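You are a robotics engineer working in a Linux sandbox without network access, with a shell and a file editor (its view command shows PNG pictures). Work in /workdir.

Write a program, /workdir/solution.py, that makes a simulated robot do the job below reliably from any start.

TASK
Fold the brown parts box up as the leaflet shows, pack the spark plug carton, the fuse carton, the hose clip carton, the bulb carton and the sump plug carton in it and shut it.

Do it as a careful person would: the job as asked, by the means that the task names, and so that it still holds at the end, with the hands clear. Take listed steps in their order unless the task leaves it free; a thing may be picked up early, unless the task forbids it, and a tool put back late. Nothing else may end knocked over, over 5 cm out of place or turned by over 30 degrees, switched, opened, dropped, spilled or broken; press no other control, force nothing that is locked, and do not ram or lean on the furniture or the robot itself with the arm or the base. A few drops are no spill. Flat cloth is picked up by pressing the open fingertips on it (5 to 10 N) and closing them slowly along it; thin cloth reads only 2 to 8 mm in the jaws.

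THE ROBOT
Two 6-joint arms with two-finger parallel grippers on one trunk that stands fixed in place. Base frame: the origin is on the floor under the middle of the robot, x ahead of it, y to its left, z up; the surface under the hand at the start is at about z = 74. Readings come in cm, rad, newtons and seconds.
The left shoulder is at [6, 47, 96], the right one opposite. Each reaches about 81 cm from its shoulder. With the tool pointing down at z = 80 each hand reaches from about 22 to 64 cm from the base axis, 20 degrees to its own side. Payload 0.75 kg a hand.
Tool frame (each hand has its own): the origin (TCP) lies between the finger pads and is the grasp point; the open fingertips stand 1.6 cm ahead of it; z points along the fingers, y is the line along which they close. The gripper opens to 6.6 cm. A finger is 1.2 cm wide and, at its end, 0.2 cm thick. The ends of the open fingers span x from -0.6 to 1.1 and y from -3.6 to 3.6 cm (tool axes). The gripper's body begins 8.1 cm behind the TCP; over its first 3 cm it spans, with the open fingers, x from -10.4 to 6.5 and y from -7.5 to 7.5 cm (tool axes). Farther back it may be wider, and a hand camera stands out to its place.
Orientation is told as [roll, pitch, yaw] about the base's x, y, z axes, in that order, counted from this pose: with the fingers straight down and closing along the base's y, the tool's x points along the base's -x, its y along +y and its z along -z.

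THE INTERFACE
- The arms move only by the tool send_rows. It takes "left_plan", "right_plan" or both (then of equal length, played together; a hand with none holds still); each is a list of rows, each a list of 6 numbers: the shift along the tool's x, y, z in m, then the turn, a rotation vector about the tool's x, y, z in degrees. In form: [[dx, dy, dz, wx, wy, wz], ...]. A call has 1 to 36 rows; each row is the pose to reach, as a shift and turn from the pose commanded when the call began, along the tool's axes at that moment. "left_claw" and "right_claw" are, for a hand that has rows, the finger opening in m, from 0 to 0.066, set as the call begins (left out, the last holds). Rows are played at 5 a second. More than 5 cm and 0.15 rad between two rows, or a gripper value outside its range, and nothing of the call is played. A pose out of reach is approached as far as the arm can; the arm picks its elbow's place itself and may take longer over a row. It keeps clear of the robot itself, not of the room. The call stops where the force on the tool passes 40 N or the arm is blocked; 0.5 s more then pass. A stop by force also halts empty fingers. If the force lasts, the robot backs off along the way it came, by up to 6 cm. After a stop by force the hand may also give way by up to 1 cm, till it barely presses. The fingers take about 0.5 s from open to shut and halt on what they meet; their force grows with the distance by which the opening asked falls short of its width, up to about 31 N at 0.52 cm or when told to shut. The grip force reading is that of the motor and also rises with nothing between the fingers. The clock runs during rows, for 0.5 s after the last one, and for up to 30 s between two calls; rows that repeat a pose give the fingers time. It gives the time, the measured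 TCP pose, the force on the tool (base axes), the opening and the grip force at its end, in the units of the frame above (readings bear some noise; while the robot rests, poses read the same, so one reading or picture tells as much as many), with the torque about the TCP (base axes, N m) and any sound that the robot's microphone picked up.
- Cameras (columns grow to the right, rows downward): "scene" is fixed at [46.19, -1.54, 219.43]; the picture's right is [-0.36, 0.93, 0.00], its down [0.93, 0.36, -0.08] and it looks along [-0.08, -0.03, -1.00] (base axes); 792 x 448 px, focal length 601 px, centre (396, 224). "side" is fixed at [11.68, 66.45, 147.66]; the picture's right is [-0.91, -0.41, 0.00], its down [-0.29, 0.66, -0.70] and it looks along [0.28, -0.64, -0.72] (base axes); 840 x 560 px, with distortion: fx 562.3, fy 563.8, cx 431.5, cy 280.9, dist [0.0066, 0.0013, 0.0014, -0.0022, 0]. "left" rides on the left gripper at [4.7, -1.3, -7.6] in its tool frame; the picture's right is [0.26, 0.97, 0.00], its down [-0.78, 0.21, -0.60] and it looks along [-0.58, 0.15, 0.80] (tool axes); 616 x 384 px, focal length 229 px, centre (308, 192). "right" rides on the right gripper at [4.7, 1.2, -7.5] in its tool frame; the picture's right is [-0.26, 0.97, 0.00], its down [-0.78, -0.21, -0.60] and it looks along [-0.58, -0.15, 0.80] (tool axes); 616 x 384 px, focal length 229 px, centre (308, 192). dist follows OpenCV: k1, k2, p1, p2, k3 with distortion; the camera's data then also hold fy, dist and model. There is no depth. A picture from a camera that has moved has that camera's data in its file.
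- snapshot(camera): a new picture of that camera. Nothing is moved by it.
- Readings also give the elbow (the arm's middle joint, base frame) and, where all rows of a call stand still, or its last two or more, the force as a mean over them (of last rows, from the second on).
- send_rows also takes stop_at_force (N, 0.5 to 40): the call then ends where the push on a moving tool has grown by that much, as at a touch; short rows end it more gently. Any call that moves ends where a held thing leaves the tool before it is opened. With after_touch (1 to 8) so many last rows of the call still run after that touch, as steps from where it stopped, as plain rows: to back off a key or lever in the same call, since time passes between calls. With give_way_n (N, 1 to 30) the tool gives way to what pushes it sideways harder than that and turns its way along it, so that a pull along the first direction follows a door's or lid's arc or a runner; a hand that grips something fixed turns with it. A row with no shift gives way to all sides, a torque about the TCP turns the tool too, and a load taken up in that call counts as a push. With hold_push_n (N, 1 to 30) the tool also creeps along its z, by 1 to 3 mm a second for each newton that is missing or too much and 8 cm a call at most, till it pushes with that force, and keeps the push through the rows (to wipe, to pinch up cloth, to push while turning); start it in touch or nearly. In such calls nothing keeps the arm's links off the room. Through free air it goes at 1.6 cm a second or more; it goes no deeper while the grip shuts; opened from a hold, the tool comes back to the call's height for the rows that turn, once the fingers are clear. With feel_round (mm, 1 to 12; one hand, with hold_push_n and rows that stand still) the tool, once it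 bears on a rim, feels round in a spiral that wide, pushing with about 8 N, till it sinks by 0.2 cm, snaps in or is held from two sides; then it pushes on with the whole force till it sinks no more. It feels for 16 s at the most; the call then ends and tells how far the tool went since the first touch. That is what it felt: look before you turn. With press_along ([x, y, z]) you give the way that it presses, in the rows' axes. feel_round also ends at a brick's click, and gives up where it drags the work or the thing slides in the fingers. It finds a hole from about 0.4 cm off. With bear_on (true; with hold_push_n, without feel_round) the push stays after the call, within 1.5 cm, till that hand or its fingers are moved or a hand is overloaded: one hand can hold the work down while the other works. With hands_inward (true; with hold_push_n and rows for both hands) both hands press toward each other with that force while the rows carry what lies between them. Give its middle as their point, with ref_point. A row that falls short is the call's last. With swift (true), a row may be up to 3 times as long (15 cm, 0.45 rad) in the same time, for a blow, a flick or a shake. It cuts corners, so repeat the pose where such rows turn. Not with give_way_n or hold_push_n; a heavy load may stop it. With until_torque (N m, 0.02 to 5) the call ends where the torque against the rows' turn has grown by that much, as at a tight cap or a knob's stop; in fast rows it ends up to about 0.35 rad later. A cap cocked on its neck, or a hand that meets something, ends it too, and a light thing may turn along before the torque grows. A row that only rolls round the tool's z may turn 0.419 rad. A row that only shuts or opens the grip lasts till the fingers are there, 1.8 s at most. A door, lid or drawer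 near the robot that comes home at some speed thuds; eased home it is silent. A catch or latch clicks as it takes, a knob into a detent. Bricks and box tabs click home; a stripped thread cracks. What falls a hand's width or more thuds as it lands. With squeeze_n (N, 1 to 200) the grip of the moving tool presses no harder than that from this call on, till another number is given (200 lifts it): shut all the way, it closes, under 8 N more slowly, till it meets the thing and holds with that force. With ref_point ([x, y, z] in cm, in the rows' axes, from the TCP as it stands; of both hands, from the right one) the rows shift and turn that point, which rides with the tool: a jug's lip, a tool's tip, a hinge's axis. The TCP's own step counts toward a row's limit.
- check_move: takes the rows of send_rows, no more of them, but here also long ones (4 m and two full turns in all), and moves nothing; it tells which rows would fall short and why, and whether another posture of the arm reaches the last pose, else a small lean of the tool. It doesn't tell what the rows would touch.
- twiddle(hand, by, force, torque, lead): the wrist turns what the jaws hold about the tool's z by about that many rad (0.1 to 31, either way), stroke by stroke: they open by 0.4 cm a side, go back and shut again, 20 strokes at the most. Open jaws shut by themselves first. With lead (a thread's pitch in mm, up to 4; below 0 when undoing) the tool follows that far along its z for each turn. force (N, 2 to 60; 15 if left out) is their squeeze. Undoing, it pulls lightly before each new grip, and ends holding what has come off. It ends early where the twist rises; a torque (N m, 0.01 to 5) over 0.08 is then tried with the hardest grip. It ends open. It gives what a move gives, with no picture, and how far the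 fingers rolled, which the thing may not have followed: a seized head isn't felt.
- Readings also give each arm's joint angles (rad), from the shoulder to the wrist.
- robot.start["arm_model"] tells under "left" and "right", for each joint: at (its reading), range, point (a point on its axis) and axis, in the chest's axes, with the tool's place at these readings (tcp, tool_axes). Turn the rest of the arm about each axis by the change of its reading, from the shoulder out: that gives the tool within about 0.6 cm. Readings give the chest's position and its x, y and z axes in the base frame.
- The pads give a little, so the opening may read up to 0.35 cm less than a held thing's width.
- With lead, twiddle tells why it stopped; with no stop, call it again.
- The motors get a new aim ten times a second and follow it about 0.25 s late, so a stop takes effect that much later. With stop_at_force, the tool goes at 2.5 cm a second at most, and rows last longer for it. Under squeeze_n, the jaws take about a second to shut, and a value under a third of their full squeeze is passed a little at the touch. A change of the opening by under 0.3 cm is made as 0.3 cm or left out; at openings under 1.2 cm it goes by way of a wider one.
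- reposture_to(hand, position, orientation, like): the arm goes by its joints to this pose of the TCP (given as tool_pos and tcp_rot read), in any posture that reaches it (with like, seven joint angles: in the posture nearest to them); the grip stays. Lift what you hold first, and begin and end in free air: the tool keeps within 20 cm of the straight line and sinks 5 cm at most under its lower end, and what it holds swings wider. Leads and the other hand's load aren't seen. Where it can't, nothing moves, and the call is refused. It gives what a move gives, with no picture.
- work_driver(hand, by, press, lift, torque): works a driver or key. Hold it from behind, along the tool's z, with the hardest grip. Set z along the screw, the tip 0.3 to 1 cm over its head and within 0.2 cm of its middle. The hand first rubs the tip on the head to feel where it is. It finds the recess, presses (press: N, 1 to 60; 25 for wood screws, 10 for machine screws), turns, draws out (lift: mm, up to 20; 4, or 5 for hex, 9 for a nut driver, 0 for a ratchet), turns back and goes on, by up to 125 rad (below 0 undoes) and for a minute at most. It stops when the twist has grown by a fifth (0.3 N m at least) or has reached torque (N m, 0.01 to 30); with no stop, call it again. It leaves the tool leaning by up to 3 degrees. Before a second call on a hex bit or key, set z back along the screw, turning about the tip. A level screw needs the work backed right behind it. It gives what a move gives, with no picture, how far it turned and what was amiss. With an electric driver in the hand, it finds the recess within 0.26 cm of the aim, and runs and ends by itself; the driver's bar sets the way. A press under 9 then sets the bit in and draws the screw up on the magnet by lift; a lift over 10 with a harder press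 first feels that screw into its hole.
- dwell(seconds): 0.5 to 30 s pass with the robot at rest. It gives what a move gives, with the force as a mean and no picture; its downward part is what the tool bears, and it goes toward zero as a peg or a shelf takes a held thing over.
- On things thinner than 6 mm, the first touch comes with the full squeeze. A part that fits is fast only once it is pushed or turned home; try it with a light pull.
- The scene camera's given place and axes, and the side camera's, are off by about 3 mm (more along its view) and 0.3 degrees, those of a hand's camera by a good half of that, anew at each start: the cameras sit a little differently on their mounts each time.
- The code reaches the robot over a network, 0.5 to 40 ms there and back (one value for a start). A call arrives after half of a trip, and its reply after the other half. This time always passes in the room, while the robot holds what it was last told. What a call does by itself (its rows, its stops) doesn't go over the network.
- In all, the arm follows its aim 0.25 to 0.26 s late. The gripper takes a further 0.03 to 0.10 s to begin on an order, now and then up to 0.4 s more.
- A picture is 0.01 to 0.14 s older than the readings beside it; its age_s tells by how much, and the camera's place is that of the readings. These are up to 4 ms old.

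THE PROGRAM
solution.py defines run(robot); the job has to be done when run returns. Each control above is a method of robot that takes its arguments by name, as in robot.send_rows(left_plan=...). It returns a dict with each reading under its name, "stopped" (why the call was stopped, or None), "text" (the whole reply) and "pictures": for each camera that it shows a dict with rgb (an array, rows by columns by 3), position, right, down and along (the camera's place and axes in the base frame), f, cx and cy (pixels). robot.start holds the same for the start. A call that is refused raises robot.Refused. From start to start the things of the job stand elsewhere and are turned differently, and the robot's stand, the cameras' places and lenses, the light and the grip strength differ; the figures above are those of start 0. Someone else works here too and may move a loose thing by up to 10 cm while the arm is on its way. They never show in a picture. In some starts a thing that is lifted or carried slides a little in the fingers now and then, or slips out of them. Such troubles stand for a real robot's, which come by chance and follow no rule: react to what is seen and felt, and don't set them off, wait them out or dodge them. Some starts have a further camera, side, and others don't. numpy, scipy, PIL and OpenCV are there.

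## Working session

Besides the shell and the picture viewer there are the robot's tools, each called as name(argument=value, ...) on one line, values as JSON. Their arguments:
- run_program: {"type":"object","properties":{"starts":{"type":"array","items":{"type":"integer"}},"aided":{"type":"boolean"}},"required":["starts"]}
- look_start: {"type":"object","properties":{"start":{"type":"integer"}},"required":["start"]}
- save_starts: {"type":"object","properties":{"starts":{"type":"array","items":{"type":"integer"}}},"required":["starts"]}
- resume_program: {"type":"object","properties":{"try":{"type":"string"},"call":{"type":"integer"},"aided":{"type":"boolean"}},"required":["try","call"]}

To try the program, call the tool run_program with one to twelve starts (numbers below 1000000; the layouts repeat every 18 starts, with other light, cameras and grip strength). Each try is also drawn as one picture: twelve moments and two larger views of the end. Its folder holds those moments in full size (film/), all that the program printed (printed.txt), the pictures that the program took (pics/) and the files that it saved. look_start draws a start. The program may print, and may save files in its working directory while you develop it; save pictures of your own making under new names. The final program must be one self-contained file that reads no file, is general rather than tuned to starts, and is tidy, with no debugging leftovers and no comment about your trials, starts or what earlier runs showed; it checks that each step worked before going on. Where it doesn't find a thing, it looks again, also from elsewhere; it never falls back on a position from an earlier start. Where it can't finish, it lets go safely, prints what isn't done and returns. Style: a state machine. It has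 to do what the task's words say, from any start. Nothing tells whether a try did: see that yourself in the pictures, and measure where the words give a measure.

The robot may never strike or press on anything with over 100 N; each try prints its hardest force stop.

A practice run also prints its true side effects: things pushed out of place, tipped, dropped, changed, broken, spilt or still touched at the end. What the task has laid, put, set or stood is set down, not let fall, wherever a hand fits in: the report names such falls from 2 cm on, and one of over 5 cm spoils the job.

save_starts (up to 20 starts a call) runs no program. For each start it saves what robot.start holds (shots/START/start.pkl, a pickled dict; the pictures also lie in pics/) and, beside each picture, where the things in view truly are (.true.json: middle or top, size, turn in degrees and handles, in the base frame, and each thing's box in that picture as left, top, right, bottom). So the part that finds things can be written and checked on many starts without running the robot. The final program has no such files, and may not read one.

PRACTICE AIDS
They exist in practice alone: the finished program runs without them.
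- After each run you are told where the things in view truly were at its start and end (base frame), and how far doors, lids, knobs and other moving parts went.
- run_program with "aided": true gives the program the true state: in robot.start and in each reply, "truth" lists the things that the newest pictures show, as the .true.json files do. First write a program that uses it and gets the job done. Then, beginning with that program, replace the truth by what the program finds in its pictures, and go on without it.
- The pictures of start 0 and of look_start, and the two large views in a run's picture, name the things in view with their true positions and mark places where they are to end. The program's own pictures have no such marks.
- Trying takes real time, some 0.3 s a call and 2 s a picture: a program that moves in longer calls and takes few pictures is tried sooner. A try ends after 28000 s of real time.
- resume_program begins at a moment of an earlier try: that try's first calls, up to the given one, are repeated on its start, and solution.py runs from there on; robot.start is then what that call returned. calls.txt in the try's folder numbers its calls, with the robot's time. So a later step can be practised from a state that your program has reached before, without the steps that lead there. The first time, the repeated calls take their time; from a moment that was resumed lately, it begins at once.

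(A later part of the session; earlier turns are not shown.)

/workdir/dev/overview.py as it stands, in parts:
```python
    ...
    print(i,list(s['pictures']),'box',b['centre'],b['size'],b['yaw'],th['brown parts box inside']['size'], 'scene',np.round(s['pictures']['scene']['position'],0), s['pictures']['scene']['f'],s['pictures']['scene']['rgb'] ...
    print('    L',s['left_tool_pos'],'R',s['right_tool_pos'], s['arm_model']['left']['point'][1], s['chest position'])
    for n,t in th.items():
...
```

View /workdir/dev/v.png

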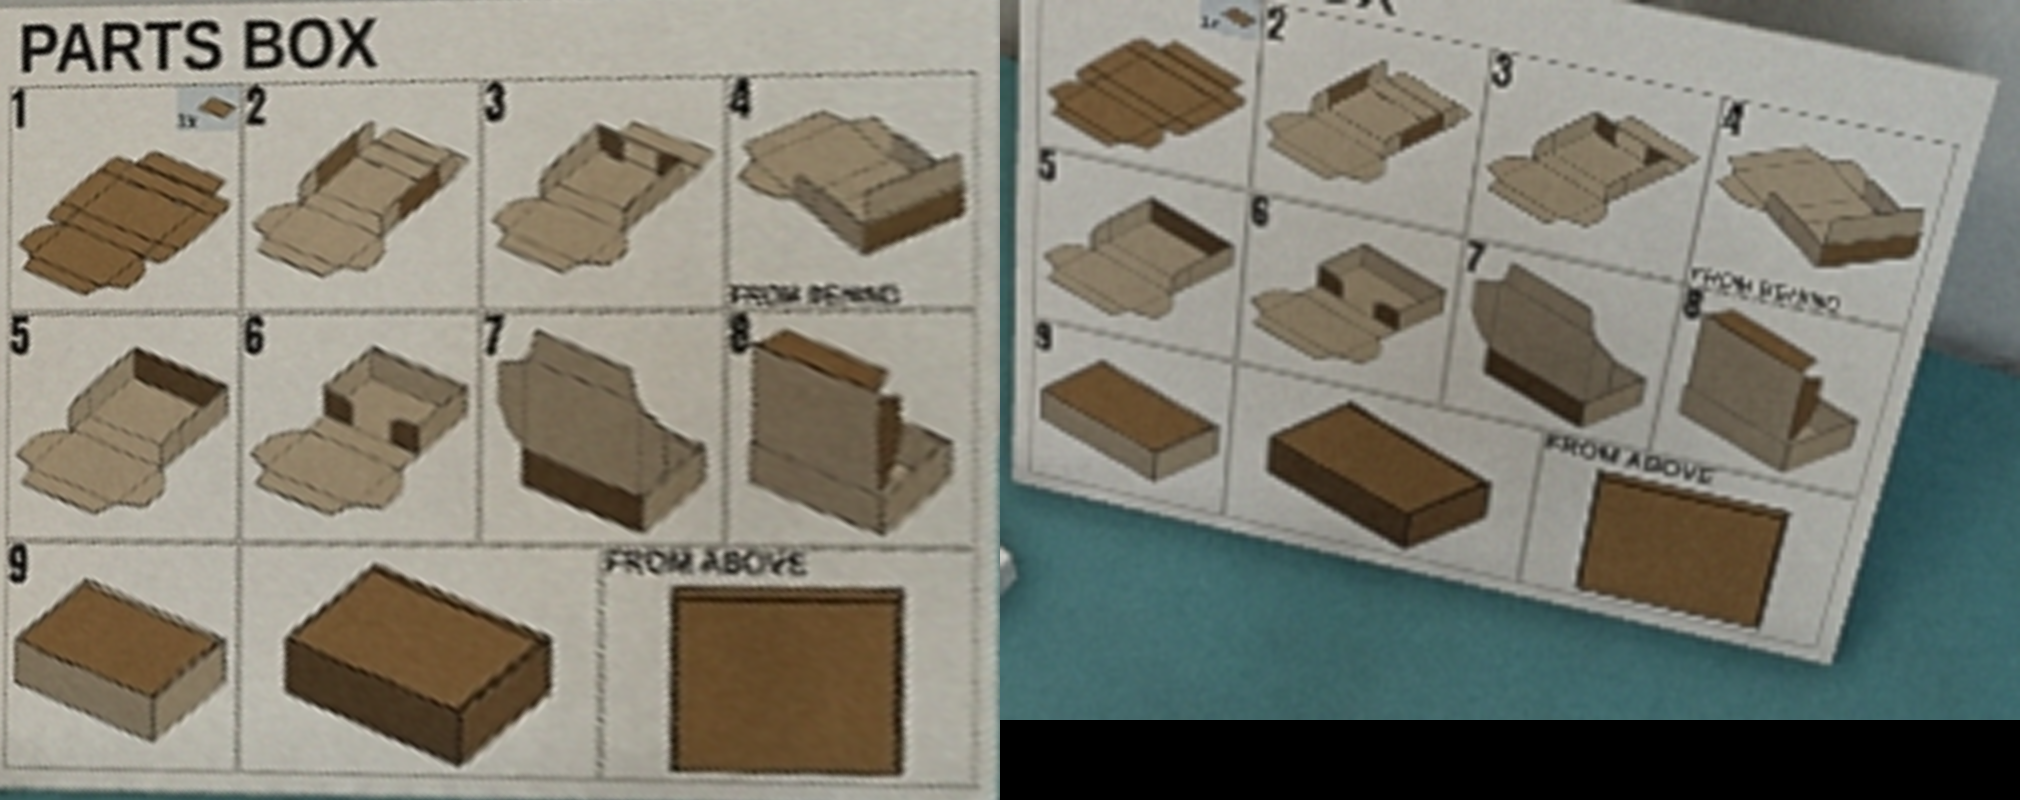

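```bash
cd /workdir; cat > dev/kin.py <<'E'
import numpy as np, pickle
from scipy.spatial.transform import Rotation as Rot
np.set_printoptions(suppress=True,precision=3,linewidth=200)
for st in (0,9):
  s=pickle.load(open(f'shots/{st}/start.pkl','rb'))
  for h in ('left','right'):
    m=s['arm_model'][h]
    P=np.array(m['point'],float);A=np.array(m['axis'],float);q=np.array(m['at'])
    tcp=np.array(m['tcp']);T=np.array(m['tool_axes']).T
    for j in range(7):
        if j==2: continue
        R=Rot.from_rotvec(-q[j]*A[j]/np.linalg.norm(A[j])).as_matrix(); c=P[j].copy()
        P[j+1:]=(P[j+1:]-c)@R.T+c; A[j+1:]=A[j+1:]@R.T; tcp=R@(tcp-c)+c; T=R@T
    print(h); print(np.c_[P,A]); print(tcp); print(T)
    p=s['pictures'][h]; Rt=Rot.from_euler('xyz',s[h+'_tcp_rot']).as_matrix()@np.diag([-1,1,-1.])
    print('cam',Rt.T@(p['position']-np.array(s[h+'_tool_pos'])),Rt.T@p['right'],Rt.T@p['down'],Rt.T@p['along'])
E
python3 dev/kin.py
```

```text
left
[[ 6.    47.    -4.81   0.     0.    -1.   ]
 [ 6.    47.     0.     0.     1.     0.   ]
 [ 6.    47.     0.     0.     0.     0.   ]
 [11.954 47.001 30.003  0.     1.     0.   ]
 [11.964 47.    50.005 -0.     0.    -1.   ]
 [11.963 47.001 59.999  0.     1.     0.   ]
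 [11.955 47.001 70.471 -0.     0.    -1.   ]]
[11.954 47.007 79.973]
[[ 1.     0.001 -0.001]
 [-0.001  1.    -0.   ]
 [ 0.001 -0.     1.   ]]
cam [ 4.655 -1.328 -7.533] [ 0.257  0.966 -0.   ] [-0.777  0.207 -0.595] [-0.575  0.153  0.804]
right
[[  6.    -47.     -4.8     0.      0.      1.   ]
 [  6.    -47.      0.      0.      1.      0.   ]
 [  6.    -47.      0.      0.      0.      0.   ]
 [ 11.958 -46.999  30.001   0.      1.     -0.   ]
 [ 11.961 -46.998  50.001  -0.      0.      1.   ]
 [ 11.953 -46.996  59.995  -0.      1.     -0.   ]
 [ 11.947 -46.991  70.468  -0.      0.      1.   ]]
[ 11.937 -46.994  79.97 ]
[[ 1.    -0.001 -0.001]
 [ 0.001  1.     0.   ]
 [ 0.001 -0.     1.   ]]
cam [ 4.649  1.289 -7.57 ] [-0.255  0.967  0.001] [-0.777 -0.204 -0.595] [-0.576 -0.153  0.804]
left
[[ 6.    47.    -4.8    0.     0.    -1.   ]
 [ 6.    47.    -0.     0.     1.     0.   ]
 [ 6.    47.    -0.     0.     0.     0.   ]
 [11.959 47.003 29.997  0.     1.    -0.   ]
 [11.953 47.    49.996  0.    -0.    -1.   ]
 [11.956 46.999 59.996  0.     1.     0.   ]
 [11.955 46.995 70.469  0.     0.    -1.   ]]
[11.945 46.995 79.971]
[[ 1.     0.001 -0.001]
 [-0.001  1.    -0.   ]
 [ 0.001  0.     1.   ]]
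cam [ 4.697 -1.133 -7.578] [0.258 0.966 0.002] [-0.775  0.208 -0.597] [-0.578  0.152  0.802]
right
[[  6.    -47.     -4.81    0.      0.      1.   ]
 [  6.    -47.      0.      0.      1.      0.   ]
 [  6.    -47.      0.      0.      0.      0.   ]
 [ 11.957 -46.995  30.      0.      1.     -0.   ]
 [ 11.951 -46.996  49.999   0.      0.      1.   ]
 [ 11.957 -47.003  59.996  -0.      1.     -0.   ]
 [ 11.957 -47.004  70.469   0.     -0.      1.   ]]
[ 11.958 -47.004  79.971]
[[ 1.    -0.001 -0.001]
 [ 0.001  1.     0.   ]
 [ 0.001 -0.     1.   ]]
cam [ 4.769  1.269 -7.598] [-0.254  0.967  0.002] [-0.776 -0.203 -0.597] [-0.577 -0.154  0.802]
```

```bash
cd /workdir; cat > dev/lib1.py <<'E'
import numpy as np, cv2, math, os, pickle, time, json
from scipy.spatial.transform import Rotation as Rot
np.set_printoptions(suppress=True,precision=2,linewidth=200)
R0=np.diag([-1.,1.,-1.])
HANDS=('left','right')
SH={'left':np.array([6,47,96.]),'right':np.array([6,-47,96.])}
LIM=np.array([[-3.054,3.054],[-1.815,1.222],[0.035,3.107],[-3.054,3.054],[-1.833,2.199],[-3.054,3.054]])
def rpy2R(r): return Rot.from_euler('xyz',r).as_matrix()@R0
def unit(v): v=np.array(v,float); return v/np.linalg.norm(v)
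def rotv(v,deg): return Rot.from_rotvec(unit(v)*np.radians(deg)).as_matrix()
def Rz(a): c,s=math.cos(a),math.sin(a); return np.array([[c,-s,0],[s,c,0],[0,0,1]])
def Ry(a): c,s=math.cos(a),math.sin(a); return np.array([[c,0,s],[0,1,0],[-s,0,c]])
def Rx(a): c,s=math.cos(a),math.sin(a); return np.array([[1,0,0],[0,c,-s],[0,s,c]])
def frame(z,x=None,y=None):
    z=unit(z)
    if x is not None: x=unit(np.array(x)-z*(z@x)); y=np.cross(z,x)
    else: y=unit(np.array(y)-z*(z@y)); x=np.cross(y,z)
    return np.column_stack([x,y,z])
def fk(h,q):
    g=-1 if h=='left' else 1
    R=Rz(g*q[0])@Ry(q[1]); e=SH[h]+R@[5.955,0,30]; R=R@Ry(q[2]); w=e+R@[0,0,30]
    R=R@Rz(g*q[3])@Ry(q[4])@Rz(g*q[5])
    return w+R[:,2]*19.97,R,e,w
def ik(h,p,R,near=None):
    g=-1 if h=='left' else 1
    w=np.array(p)-R[:,2]*19.97-SH[h]; a=math.atan2(w[1],w[0]); r=math.hypot(w[0],w[1]); d=np.linalg.norm(w)
    L1=math.hypot(5.955,30); o=math.atan2(5.955,30); c=(d*d-L1*L1-900)/(2*L1*30)
    if abs(c)>1: return None
    b=math.acos(c); q2=b+o; q1=math.atan2(r,w[2])-math.atan2(30*math.sin(b),L1+30*math.cos(b))-o
    M=(Rz(a)@Ry(q1+q2)).T@R
    q4=math.acos(np.clip(M[2,2],-1,1)); q3=math.atan2(M[1,2],M[0,2]); q5=math.atan2(M[2,1],-M[2,0])
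    wrap=lambda x:(x+np.pi)%(2*np.pi)-np.pi
    c=[np.array([g*a,q1,q2,g*q3,q4,g*q5]),np.array([g*a,q1,q2,g*wrap(q3+np.pi),-q4,g*wrap(q5+np.pi)])]
    if near is None: return c[0]
    return min(c,key=lambda q:np.abs(q-near).sum())
def joints(r,h): return np.delete(np.array(r[h+'_joint angles']),2)
class Bot:
    def __init__(s,robot):
        s.r=robot; s.last=robot.start; s.log=[]
        s.cmd={h:s.read(h) for h in HANDS}
    def read(s,h): return np.array(s.last[h+'_tool_pos']),rpy2R(s.last[h+'_tcp_rot'])
    def snap(s,cam,tag=''):
        r=s.r.snapshot(camera=cam)
        s.log.append(dict(tag=tag,cam=cam,pic=r['pictures'][cam],truth=r.get('truth'),state={k:v for k,v in s.last.items() if k not in('pictures','truth')}))
        pickle.dump(s.log,open('log.pkl','wb'))
        return r
    def go(s,goals,step=3.0,astep=0.12,claw=None,hold=0,**kw):
        n=1
        for h,(p,R) in goals.items():
            p0,Ra=s.cmd[h]
            n=max(n,math.ceil(np.linalg.norm(np.array(p)-p0)/step),math.ceil(Rot.from_matrix(Ra.T@R).magnitude()/astep))
        assert n+hold<=36
        a={}
        for h,(p,R) in goals.items():
            q=ik(h,p,R); assert q is not None,('reach',h,p)
            p0,Ra=s.cmd[h]; d=Ra.T@(np.array(p)-p0)/100; w=Rot.from_matrix(Ra.T@R).as_rotvec(degrees=True)
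            a[h+'_plan']=[[float(x) for x in np.r_[d,w]*min(k,n)/n] for k in range(1,n+1+hold)]
            s.cmd[h]=(np.array(p,float),R)
        for h,c in (claw or {}).items(): a[h+'_claw']=c/100
        s.last=s.r.send_rows(**a,**kw)
        for h in goals:
            p,R=s.read(h)
            print(h,'t',s.last['clock'],'cmd',s.cmd[h][0],'err',p-s.cmd[h][0],Rot.from_matrix(R@s.cmd[h][1].T).as_rotvec(degrees=True),'F',s.last[h+'_ft_force'],'gap',s.last[h+'_finger_gap'],s.last['stopped'])
        extra=[l for l in s.last['text'].split('\n') if not l.startswith(('left','right','chest','clock'))]
        if extra: print('   ',extra)
        return s.last
E
cat dev/lib1.py > solution.py; cat >> solution.py <<'E'
def run(robot):
    b=Bot(robot)
    for h in HANDS:
        print(fk(h,joints(b.last,h))[0],b.read(h)[0],ik(h,*b.read(h)),joints(b.last,h))
    # right camera looks at left gripper
    RR=frame([0,0.8,-0.6],x=[0,-0.6,-0.8])
    b.go({'left':([34,10,100],R0),'right':([34,-16,102],RR)})
    for yaw,c in ((0,6.6),(90,6.6),(90,0),(45,0),(0,0),(-90,0),(-90,6.6)):
        b.go({'left':([34,10,100],rotv([0,0,1],yaw)@R0)},claw={'left':c},hold=3)
        b.snap('right',f'grip{yaw}_{c}')
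        if yaw==0: b.snap('left',f'own{c}')
    b.go({'left':([34,10,100],R0)},claw={'left':3.3},hold=3); b.snap('left','own3.3')
    b.go({'left':([25,45,105],R0),'right':([25,-40,105],R0)},claw={'left':6.6})
    b.snap('scene')
    for p,yaw,t in (([42,14,90],-30,0),([50,16,84],-30,0),([36,18,84],-30,0),([38,0,84],-60,0),([44,6,98],-40,0),([33,12,84],-60,0),([46,16,84],0,0)):
        b.go({'left':(p,rotv([0,0,1],yaw)@R0)},hold=1); b.snap('left','blank')
    b.go({'left':([25,45,105],R0)})
    for p,yaw,t in (([40,-14,90],30,0),([48,-16,84],30,0),([33,-16,84],30,0),([32,-4,84],60,0),([40,-10,98],40,0),([52,-18,84],0,0),([44,-24,84],0,0)):
        b.go({'right':(p,rotv([0,0,1],yaw)@R0)},hold=1); b.snap('right','blank')
E
```

```text
(no output)
```

run_program(starts=[9], aided=true)

```text
start 9: the program ran to its end; ended at 62 s after 50 calls; force stops 0; side effects: none; picture: runs/003_start9/film.png
truly, at the start (base frame, cm): brown parts box middle [43.3, 3.7, 74.1], turned 171.0 degrees; spark plug carton middle [26.3, 44.3, 75.1], turned 0.0 degrees; brown parts box inside top [43.3, 3.6, 74.3], turned 171.0 degrees; fuse carton middle [36.9, 43.5, 75.0], turned 117.0 degrees; hose clip carton middle [42.2, 33.8, 75.2], turned 141.0 degrees; bulb carton middle [50.1, -31.8, 75.1], turned 116.0 degrees; sump plug carton middle [65.7, -33.5, 75.1], turned 178.0 degrees; brown parts box right back ear middle [29.2, -4.3, 74.1], turned to 0.0 degrees (shut 90.0, open 0.0); brown parts box right front ear middle [32.1, 15.5, 74.1], turned to -0.0 degrees (shut 90.0, open 0.0); brown parts box right lid wing middle [28.8, -14.3, 74.1], turned to 0.0 degrees (shut 90.0, open 0.0); brown parts box right side middle [30.6, 5.6, 74.1], turned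 to 0.0 degrees (shut 90.0, open 0.0); brown parts box inner wall middle [45.7, 19.6, 74.1], turned to -0.0 degrees (shut 90.0, open 0.0); brown parts box wall top middle [45.3, 16.6, 74.1], turned to -0.0 degrees (shut 90.0, open 0.0); brown parts box back wall middle [41.8, -6.2, 74.1], turned to -0.0 degrees (shut 90.0, open 0.0); brown parts box front wall middle [44.8, 13.7, 74.1], turned to -0.0 degrees (shut 90.0, open 0.0); brown parts box lid middle [40.4, -15.7, 74.1], turned to -0.0 degrees (shut 90.0, open 0.0)
truly, at the end (base frame, cm): brown parts box middle [43.3, 3.7, 74.1], turned 171.0 degrees; spark plug carton middle [26.3, 44.3, 75.1], turned 0.0 degrees; brown parts box inside top [43.3, 3.6, 74.3], turned 171.0 degrees; fuse carton middle [36.9, 43.5, 75.0], turned 117.0 degrees; hose clip carton middle [42.2, 33.8, 75.2], turned 141.0 degrees; bulb carton middle [50.1, -31.8, 75.1], turned 116.0 degrees; sump plug carton middle [65.7, -33.5, 75.1], turned 178.0 degrees; brown parts box lid flap middle [39.1, -24.7, 74.1], turned to 0.0 degrees (shut 90.0, open 0.0); brown parts box lid middle [40.4, -15.7, 74.1], turned to -0.0 degrees (shut 90.0, open 0.0); brown parts box left lid wing middle [51.9, -17.7, 74.1], turned to 0.0 degrees (shut 90.0, open 0.0); brown parts box right lid wing middle [28.8, -14.3, 74.1], turned to 0.0 degrees (shut 90.0, open 0.0); brown parts box back wall middle [41.8, -6.2, 74.1], turned to -0.0 degrees (shut 90.0, open 0.0); brown parts box left back ear middle [54.5, -8.1, 74.1], turned to 0.0 degrees (shut 90.0, open 0.0); brown parts box right back ear middle [29.2, -4.3, 74.1], turned to 0.0 degrees (shut 90.0, open 0.0); brown parts box left side middle [56.0, 1.8, 74.1], turned to 0.0 degrees (shut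 90.0, open 0.0); brown parts box right side middle [30.6, 5.6, 74.1], turned to 0.0 degrees (shut 90.0, open 0.0)
truly, parts that move: brown parts box right back ear turns from 90 (shut) to 0 (open) degrees: 0 at the start, 0 to 0 on the way, 0 at the end; brown parts box right front ear turns from 90 (shut) to 0 (open) degrees: -0 at the start, -0 to -0 on the way, -0 at the end; brown parts box right lid wing turns from 90 (shut) to 0 (open) degrees: 0 at the start, 0 to 0 on the way, 0 at the end; brown parts box right side turns from 90 (shut) to 0 (open) degrees: 0 at the start, 0 to 0 on the way, 0 at the end; brown parts box inner wall turns from 90 (shut) to 0 (open) degrees: -0 at the start, -0 to -0 on the way, -0 at the end; brown parts box wall top turns from 90 (shut) to 0 (open) degrees: -0 at the start, -0 to -0 on the way, -0 at the end; brown parts box back wall turns from 90 (shut) to 0 (open) degrees: -0 at the start, -0 to -0 on the way, -0 at the end; brown parts box front wall turns from 90 (shut) to 0 (open) degrees: -0 at the start, -0 to -0 on the way, -0 at the end
.6] gap 6.59 None
left t 10.7 cmd [ 34.  10. 100.] err [0.11 0.2  0.05] [ 0.23 -0.11  0.01] F [0.2, 0.5, -0.2] gap 0.0 None
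left t 13.2 cmd [ 34.  10. 100.] err [0.16 0.15 0.04] [ 0.2  -0.2   0.72] F [-1.2, 0.0, 0.2] gap 0.0 None
left t 15.8 cmd [ 34.  10. 100.] err [0.11 0.2  0.05] [ 0.4  -0.11  0.4 ] F [-1.1, 1.9, -1.1] gap 0.0 None
left t 19.8 cmd [ 34.  10. 100.] err [0.16 0.07 0.07] [ 0.12 -0.17  0.5 ] F [0.4, 0.2, -0.2] gap 0.0 None
left t 21.5 cmd [ 34.  10. 100.] err [0.12 0.12 0.07] [ 0.17 -0.11  0.22] F [-0.8, 0.9, -0.5] gap 6.59 None
left t 25.5 cmd [ 34.  10. 100.] err [0.14 0.09 0.06] [ 0.23 -0.23 -0.23] F [0.1, 1.7, -1.5] gap 3.3 None
left t 29.1 cmd [ 25.  45. 105.] err [ 0.08 -0.12 -0.03] [-0.52 -0.52 -0.  ] F [1.6, -0.7, 0.9] gap 6.59 None
right t 29.1 cmd [ 25. -40. 105.] err [-0.27 -0.05 -0.45] [0.91 0.52 0.68] F [0.3, -1.0, -1.2] gap 6.59 None
left t 32.5 cmd [42. 14. 90.] err [-0.01  0.38  0.06] [-0.04  0.16  0.89] F [-2.1, 1.8, -0.4] gap 6.59 None
left t 34.1 cmd [50. 16. 84.] err [-0.21 -0.08  0.15] [0.26 0.45 0.21] F [-3.7, 2.8, 0.2] gap 6.59 None
left t 35.8 cmd [36. 18. 84.] err [ 0.24  0.05 -0.32] [0.54 0.48 0.09] F [2.3, -0.7, -1.6] gap 6.59 None
left t 38.1 cmd [38.  0. 84.] err [0.23 0.36 0.05] [ 0.49 -0.05  0.41] F [-2.4, 4.3, 0.5] gap 6.59 None
left t 40.1 cmd [44.  6. 98.] err [-0.22 -0.03  0.11] [ 0.48  0.12 -0.17] F [-4.0, 3.7, -1.2] gap 6.59 None
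left t 42.2 cmd [33. 12. 84.] err [ 0.4   0.23 -0.55] [0.65 0.25 0.81] F [2.6, -3.5, -1.1] gap 6.59 None
left t 44.8 cmd [46. 16. 84.] err [-0.27 -0.08  0.05] [ 0.    0.11 -0.52] F [-3.0, 2.9, -0.1] gap 6.59 None
left t 48.2 cmd [ 25.  45. 105.] err [ 0.06 -0.12 -0.18] [-0.63 -0.17 -0.  ] F [0.1, 0.1, 1.1] gap 6.59 None
right t 51.3 cmd [ 40. -14.  90.] err [-0.11 -0.28  0.09] [ 0.31  0.5  -0.44] F [-1.6, -2.8, 0.8] gap 6.59 None
right t 52.9 cmd [ 48. -16.  84.] err [-0.37  0.14 -0.01] [0.24 0.73 0.02] F [-3.5, -2.0, 0.2] gap 6.59 None
right t 54.7 cmd [ 33. -16.  84.] err [ 0.02  0.06 -0.42] [-0.06  0.9   0.19] F [1.2, 2.3, -0.6] gap 6.59 None
right t 56.4 cmd [32. -4. 84.] err [-0.05 -0.19  0.27] [ 0.19  0.09 -0.41] F [-2.3, -2.8, 0.8] gap 6.59 None
right t 58.4 cmd [ 40. -10.  98.] err [-0.16 -0.04 -1.13] [-1.03  1.38  0.68] F [0.1, -0.1, -1.9] gap 6.59 None
right t 60.6 cmd [ 52. -18.  84.] err [-0.39  0.15  0.05] [0.17 0.69 0.29] F [-4.4, -1.8, 0.3] gap 6.59 None
right t 62.1 cmd [ 44. -24.  84.] err [-0.29  0.46 -0.69] [-0.    0.97  0.11] F [2.7, 1.7, -0.9] gap 6.59 None
```

```bash
cd /workdir; head -3 runs/003_start9/printed.txt; python3 - <<'E'
import cv2,numpy as np,pickle
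L=pickle.load(open('runs/003_start9/log.pkl','rb'))
a=[l['pic']['rgb'][::-1,::-1,::-1] for l in L if l['tag'].startswith('grip')]
a=[(255*(x/255.)**0.55).astype(np.uint8) for x in a]
a.append(a[0]*0); a.append(a[0]*0)
cv2.imwrite('dev/v.png',np.vstack([np.hstack(a[i:i+3]) for i in (0,3,6)]))
E
```

```text
[ 36.01  21.2  104.77] [ 36.04  21.21 104.74] [0.71 0.14 1.44 0.   1.59 0.71] [0.71 0.14 1.44 0.   1.59 0.71]
[ 28.53  -3.4  103.8 ] [ 28.59  -3.44 103.78] [1.09 0.51 0.91 0.   1.74 1.09] [1.09 0.51 0.91 0.   1.74 1.09]
left t 3.6 cmd [ 34.  10. 100.] err [0.06 0.38 0.  ] [ 0.52 -0.   -0.11] F [-2.3, 3.3, -1.4] gap 6.59 None
```

View /workdir/dev/v.png

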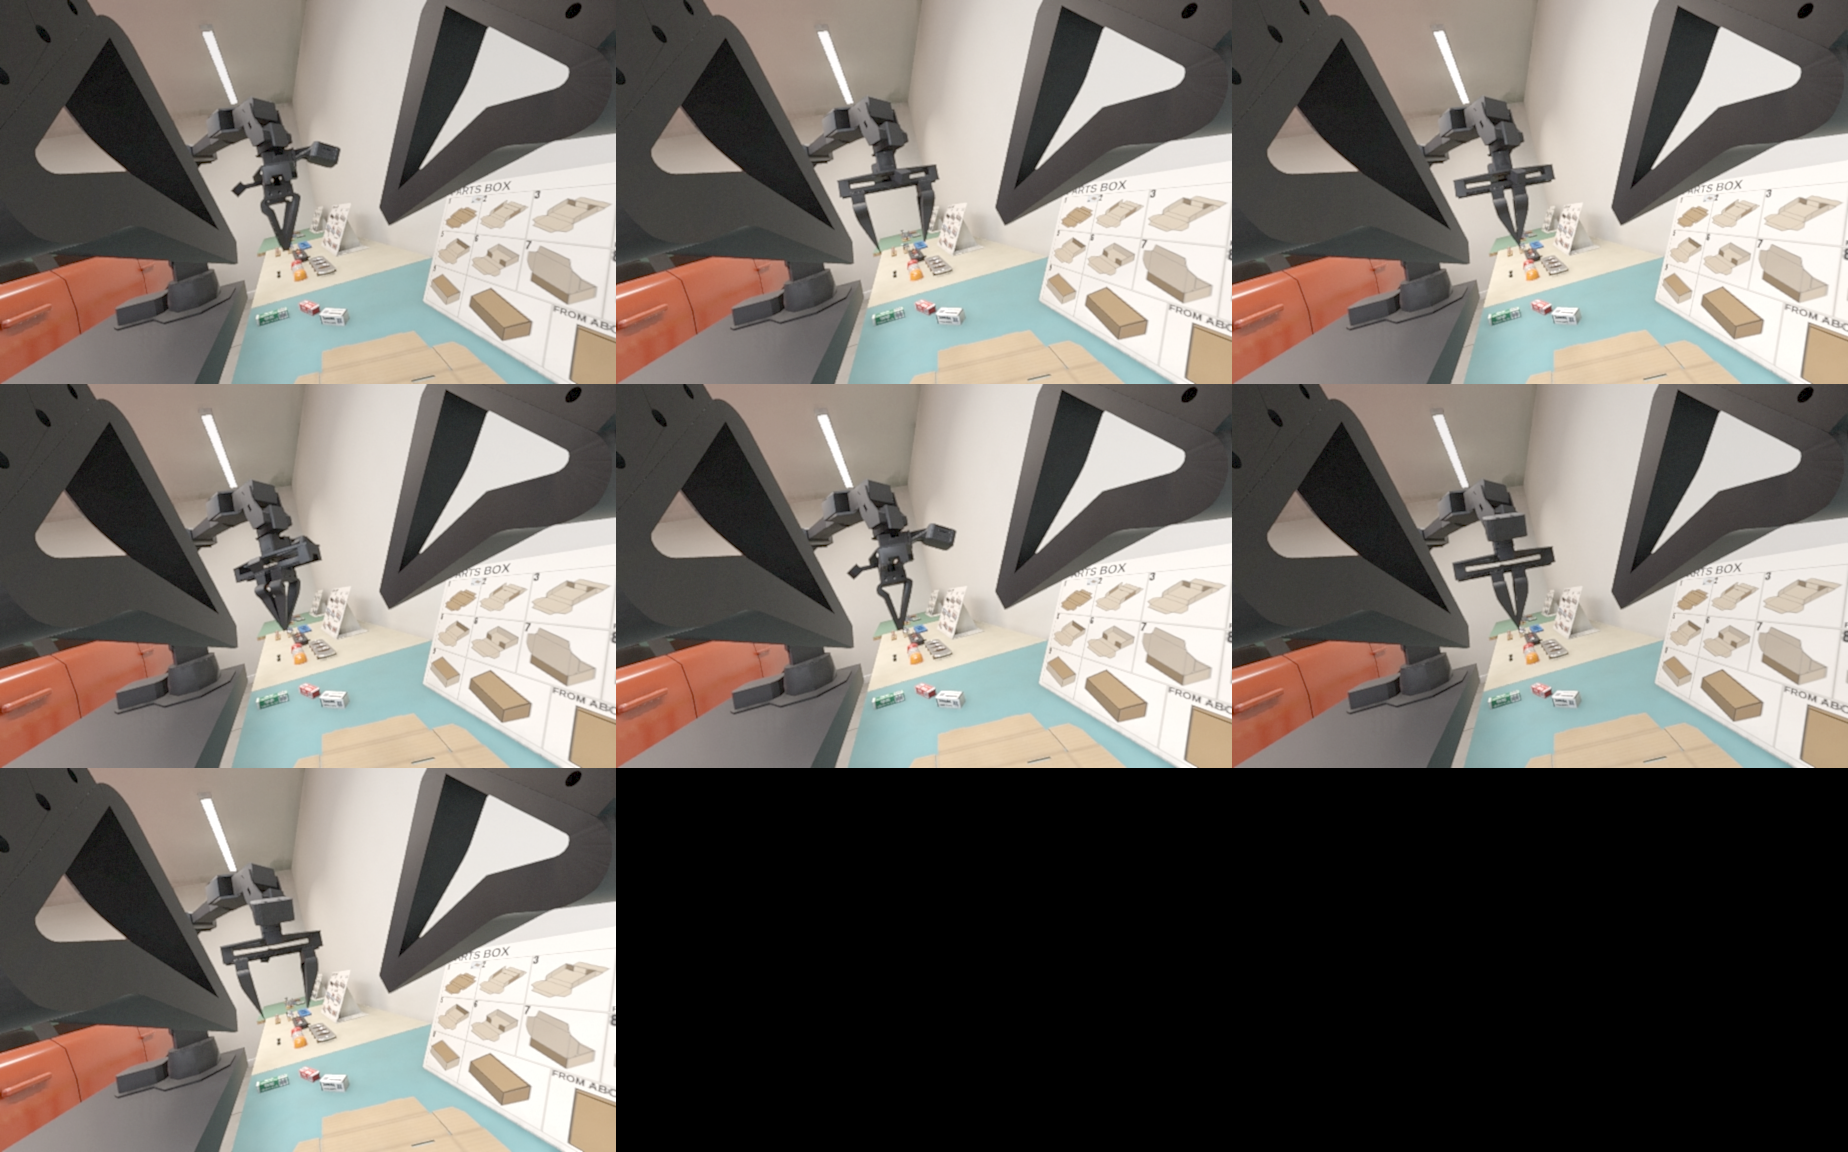

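```bash
cd /workdir; cat > dev/grip.py <<'E'
import sys; sys.path.insert(0,'dev')
from lib1 import *
L=pickle.load(open('runs/003_start9/log.pkl','rb'))
def proj(pic,P):
    d=P-pic['position']; z=d@pic['along']
    return np.stack([d@pic['right']/z*pic['f']+pic['cx'],d@pic['down']/z*pic['f']+pic['cy']],-1)
out=[]
for tag,ax in (('grip0_0',0),('grip90_0',1),('grip-90_6.6',1)):
    l=[l for l in L if l['tag']==tag][0]; p=np.array(l['state']['left_tool_pos']); R=rpy2R(l['state']['left_tcp_rot'])
    S=25
    u,v=np.meshgrid(np.arange(-13,11,1/S),np.arange(-24,5,1/S))
    P=p+u[...,None]*R[:,ax]+v[...,None]*R[:,2]
    uv=proj(l['pic'],P).astype(np.float32)
    im=cv2.remap(l['pic']['rgb'][:,:,::-1],uv[...,0]-.5,uv[...,1]-.5,cv2.INTER_CUBIC); im=(255*(im/255.)**0.55).astype(np.uint8)
    for k in range(-12,11,2):
        cv2.line(im,((k+13)*S,0),((k+13)*S,2000),(0,0,255) if k==0 else (0,200,0),1); cv2.putText(im,str(k),((k+13)*S,12),0,.4,(0,0,0))
    for k in range(-24,5,2):
        cv2.line(im,(0,(k+24)*S),(2000,(k+24)*S),(0,0,255) if k==0 else (0,200,0),1); cv2.putText(im,str(k),(0,(k+24)*S),0,.4,(0,0,0))
    out.append(im)
cv2.imwrite('dev/v.png',np.hstack(out))
E
python3 dev/grip.py
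```

```text
(no output)
```

View /workdir/dev/v.png

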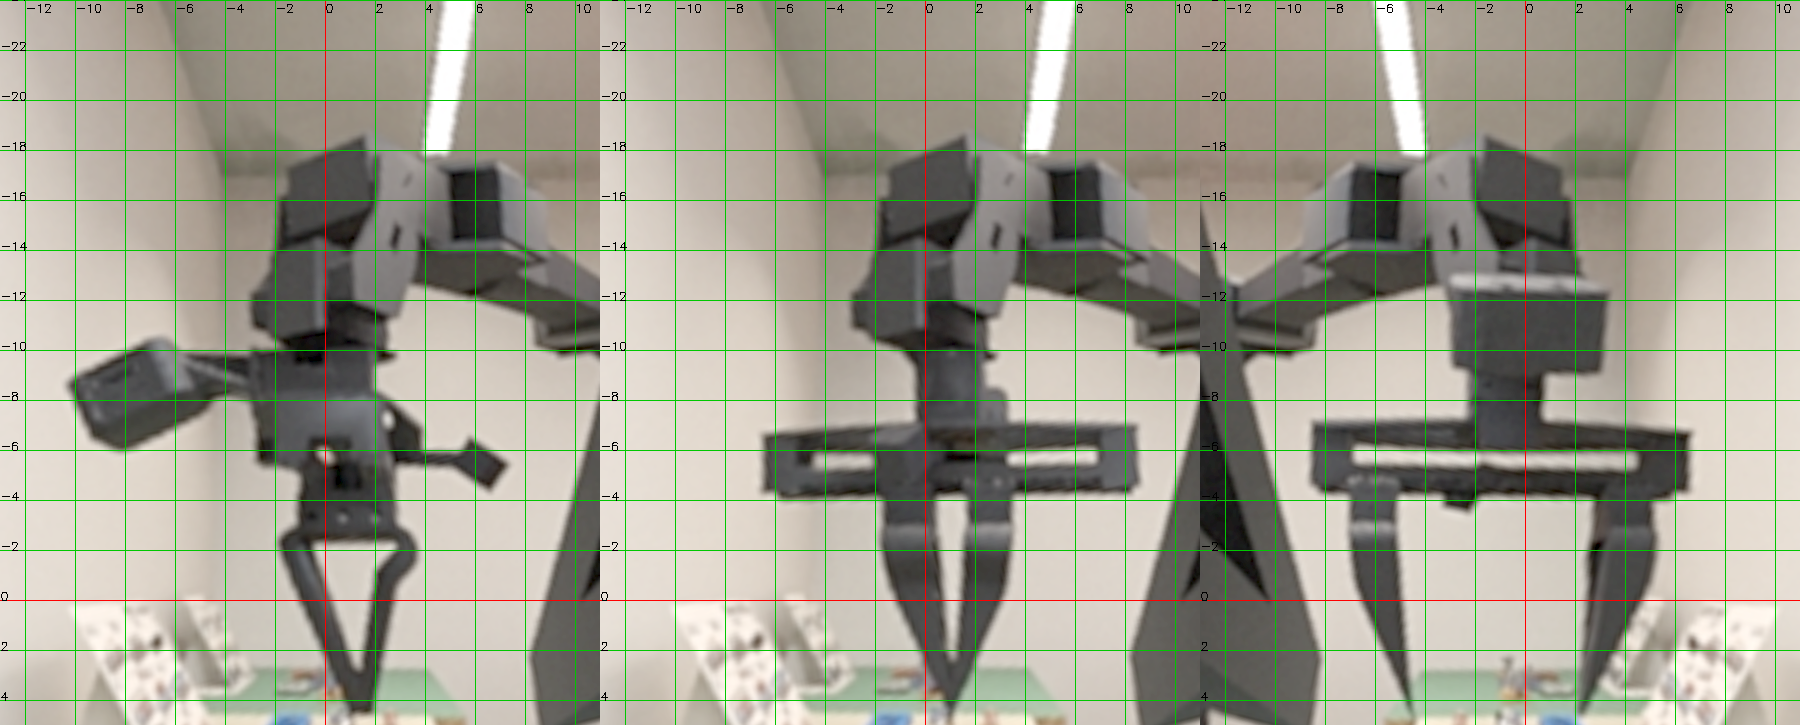

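```bash
cd /workdir; cat > dev/ortho.py <<'E'
import sys; sys.path.insert(0,'dev')
from lib1 import *
L=pickle.load(open('runs/003_start9/log.pkl','rb'))
def proj(pic,P):
    d=P-pic['position']; z=d@pic['along']
    return np.stack([d@pic['right']/z*pic['f']+pic['cx'],d@pic['down']/z*pic['f']+pic['cy']],-1)
c=np.array([43.3,3.7,74.3]); R=Rz(np.radians(171))
S=10
u,v=np.meshgrid(np.arange(-19,19,1/S),np.arange(-22,34,1/S))
P=c+u[...,None]*R[:,0]+v[...,None]*R[:,1]
out=[]
for l in [l for l in L if l['tag']=='blank' or l['cam']=='scene']:
    uv=proj(l['pic'],P).astype(np.float32)
    im=cv2.remap(l['pic']['rgb'][:,:,::-1],uv[...,0]-.5,uv[...,1]-.5,cv2.INTER_CUBIC)
    for x in (-10.17,10.17): cv2.line(im,(int((x+19)*S),0),(int((x+19)*S),999),(0,0,255),1)
    for x in (-7.41,7.41): cv2.line(im,(0,int((x+22)*S)),(999,int((x+22)*S)),(0,0,255),1)
    out.append(im)
cv2.imwrite('dev/v.png',np.vstack([np.hstack(out[i:i+5]) for i in (0,5,10)]))
E
python3 dev/ortho.py
```

```text
(no output)
```

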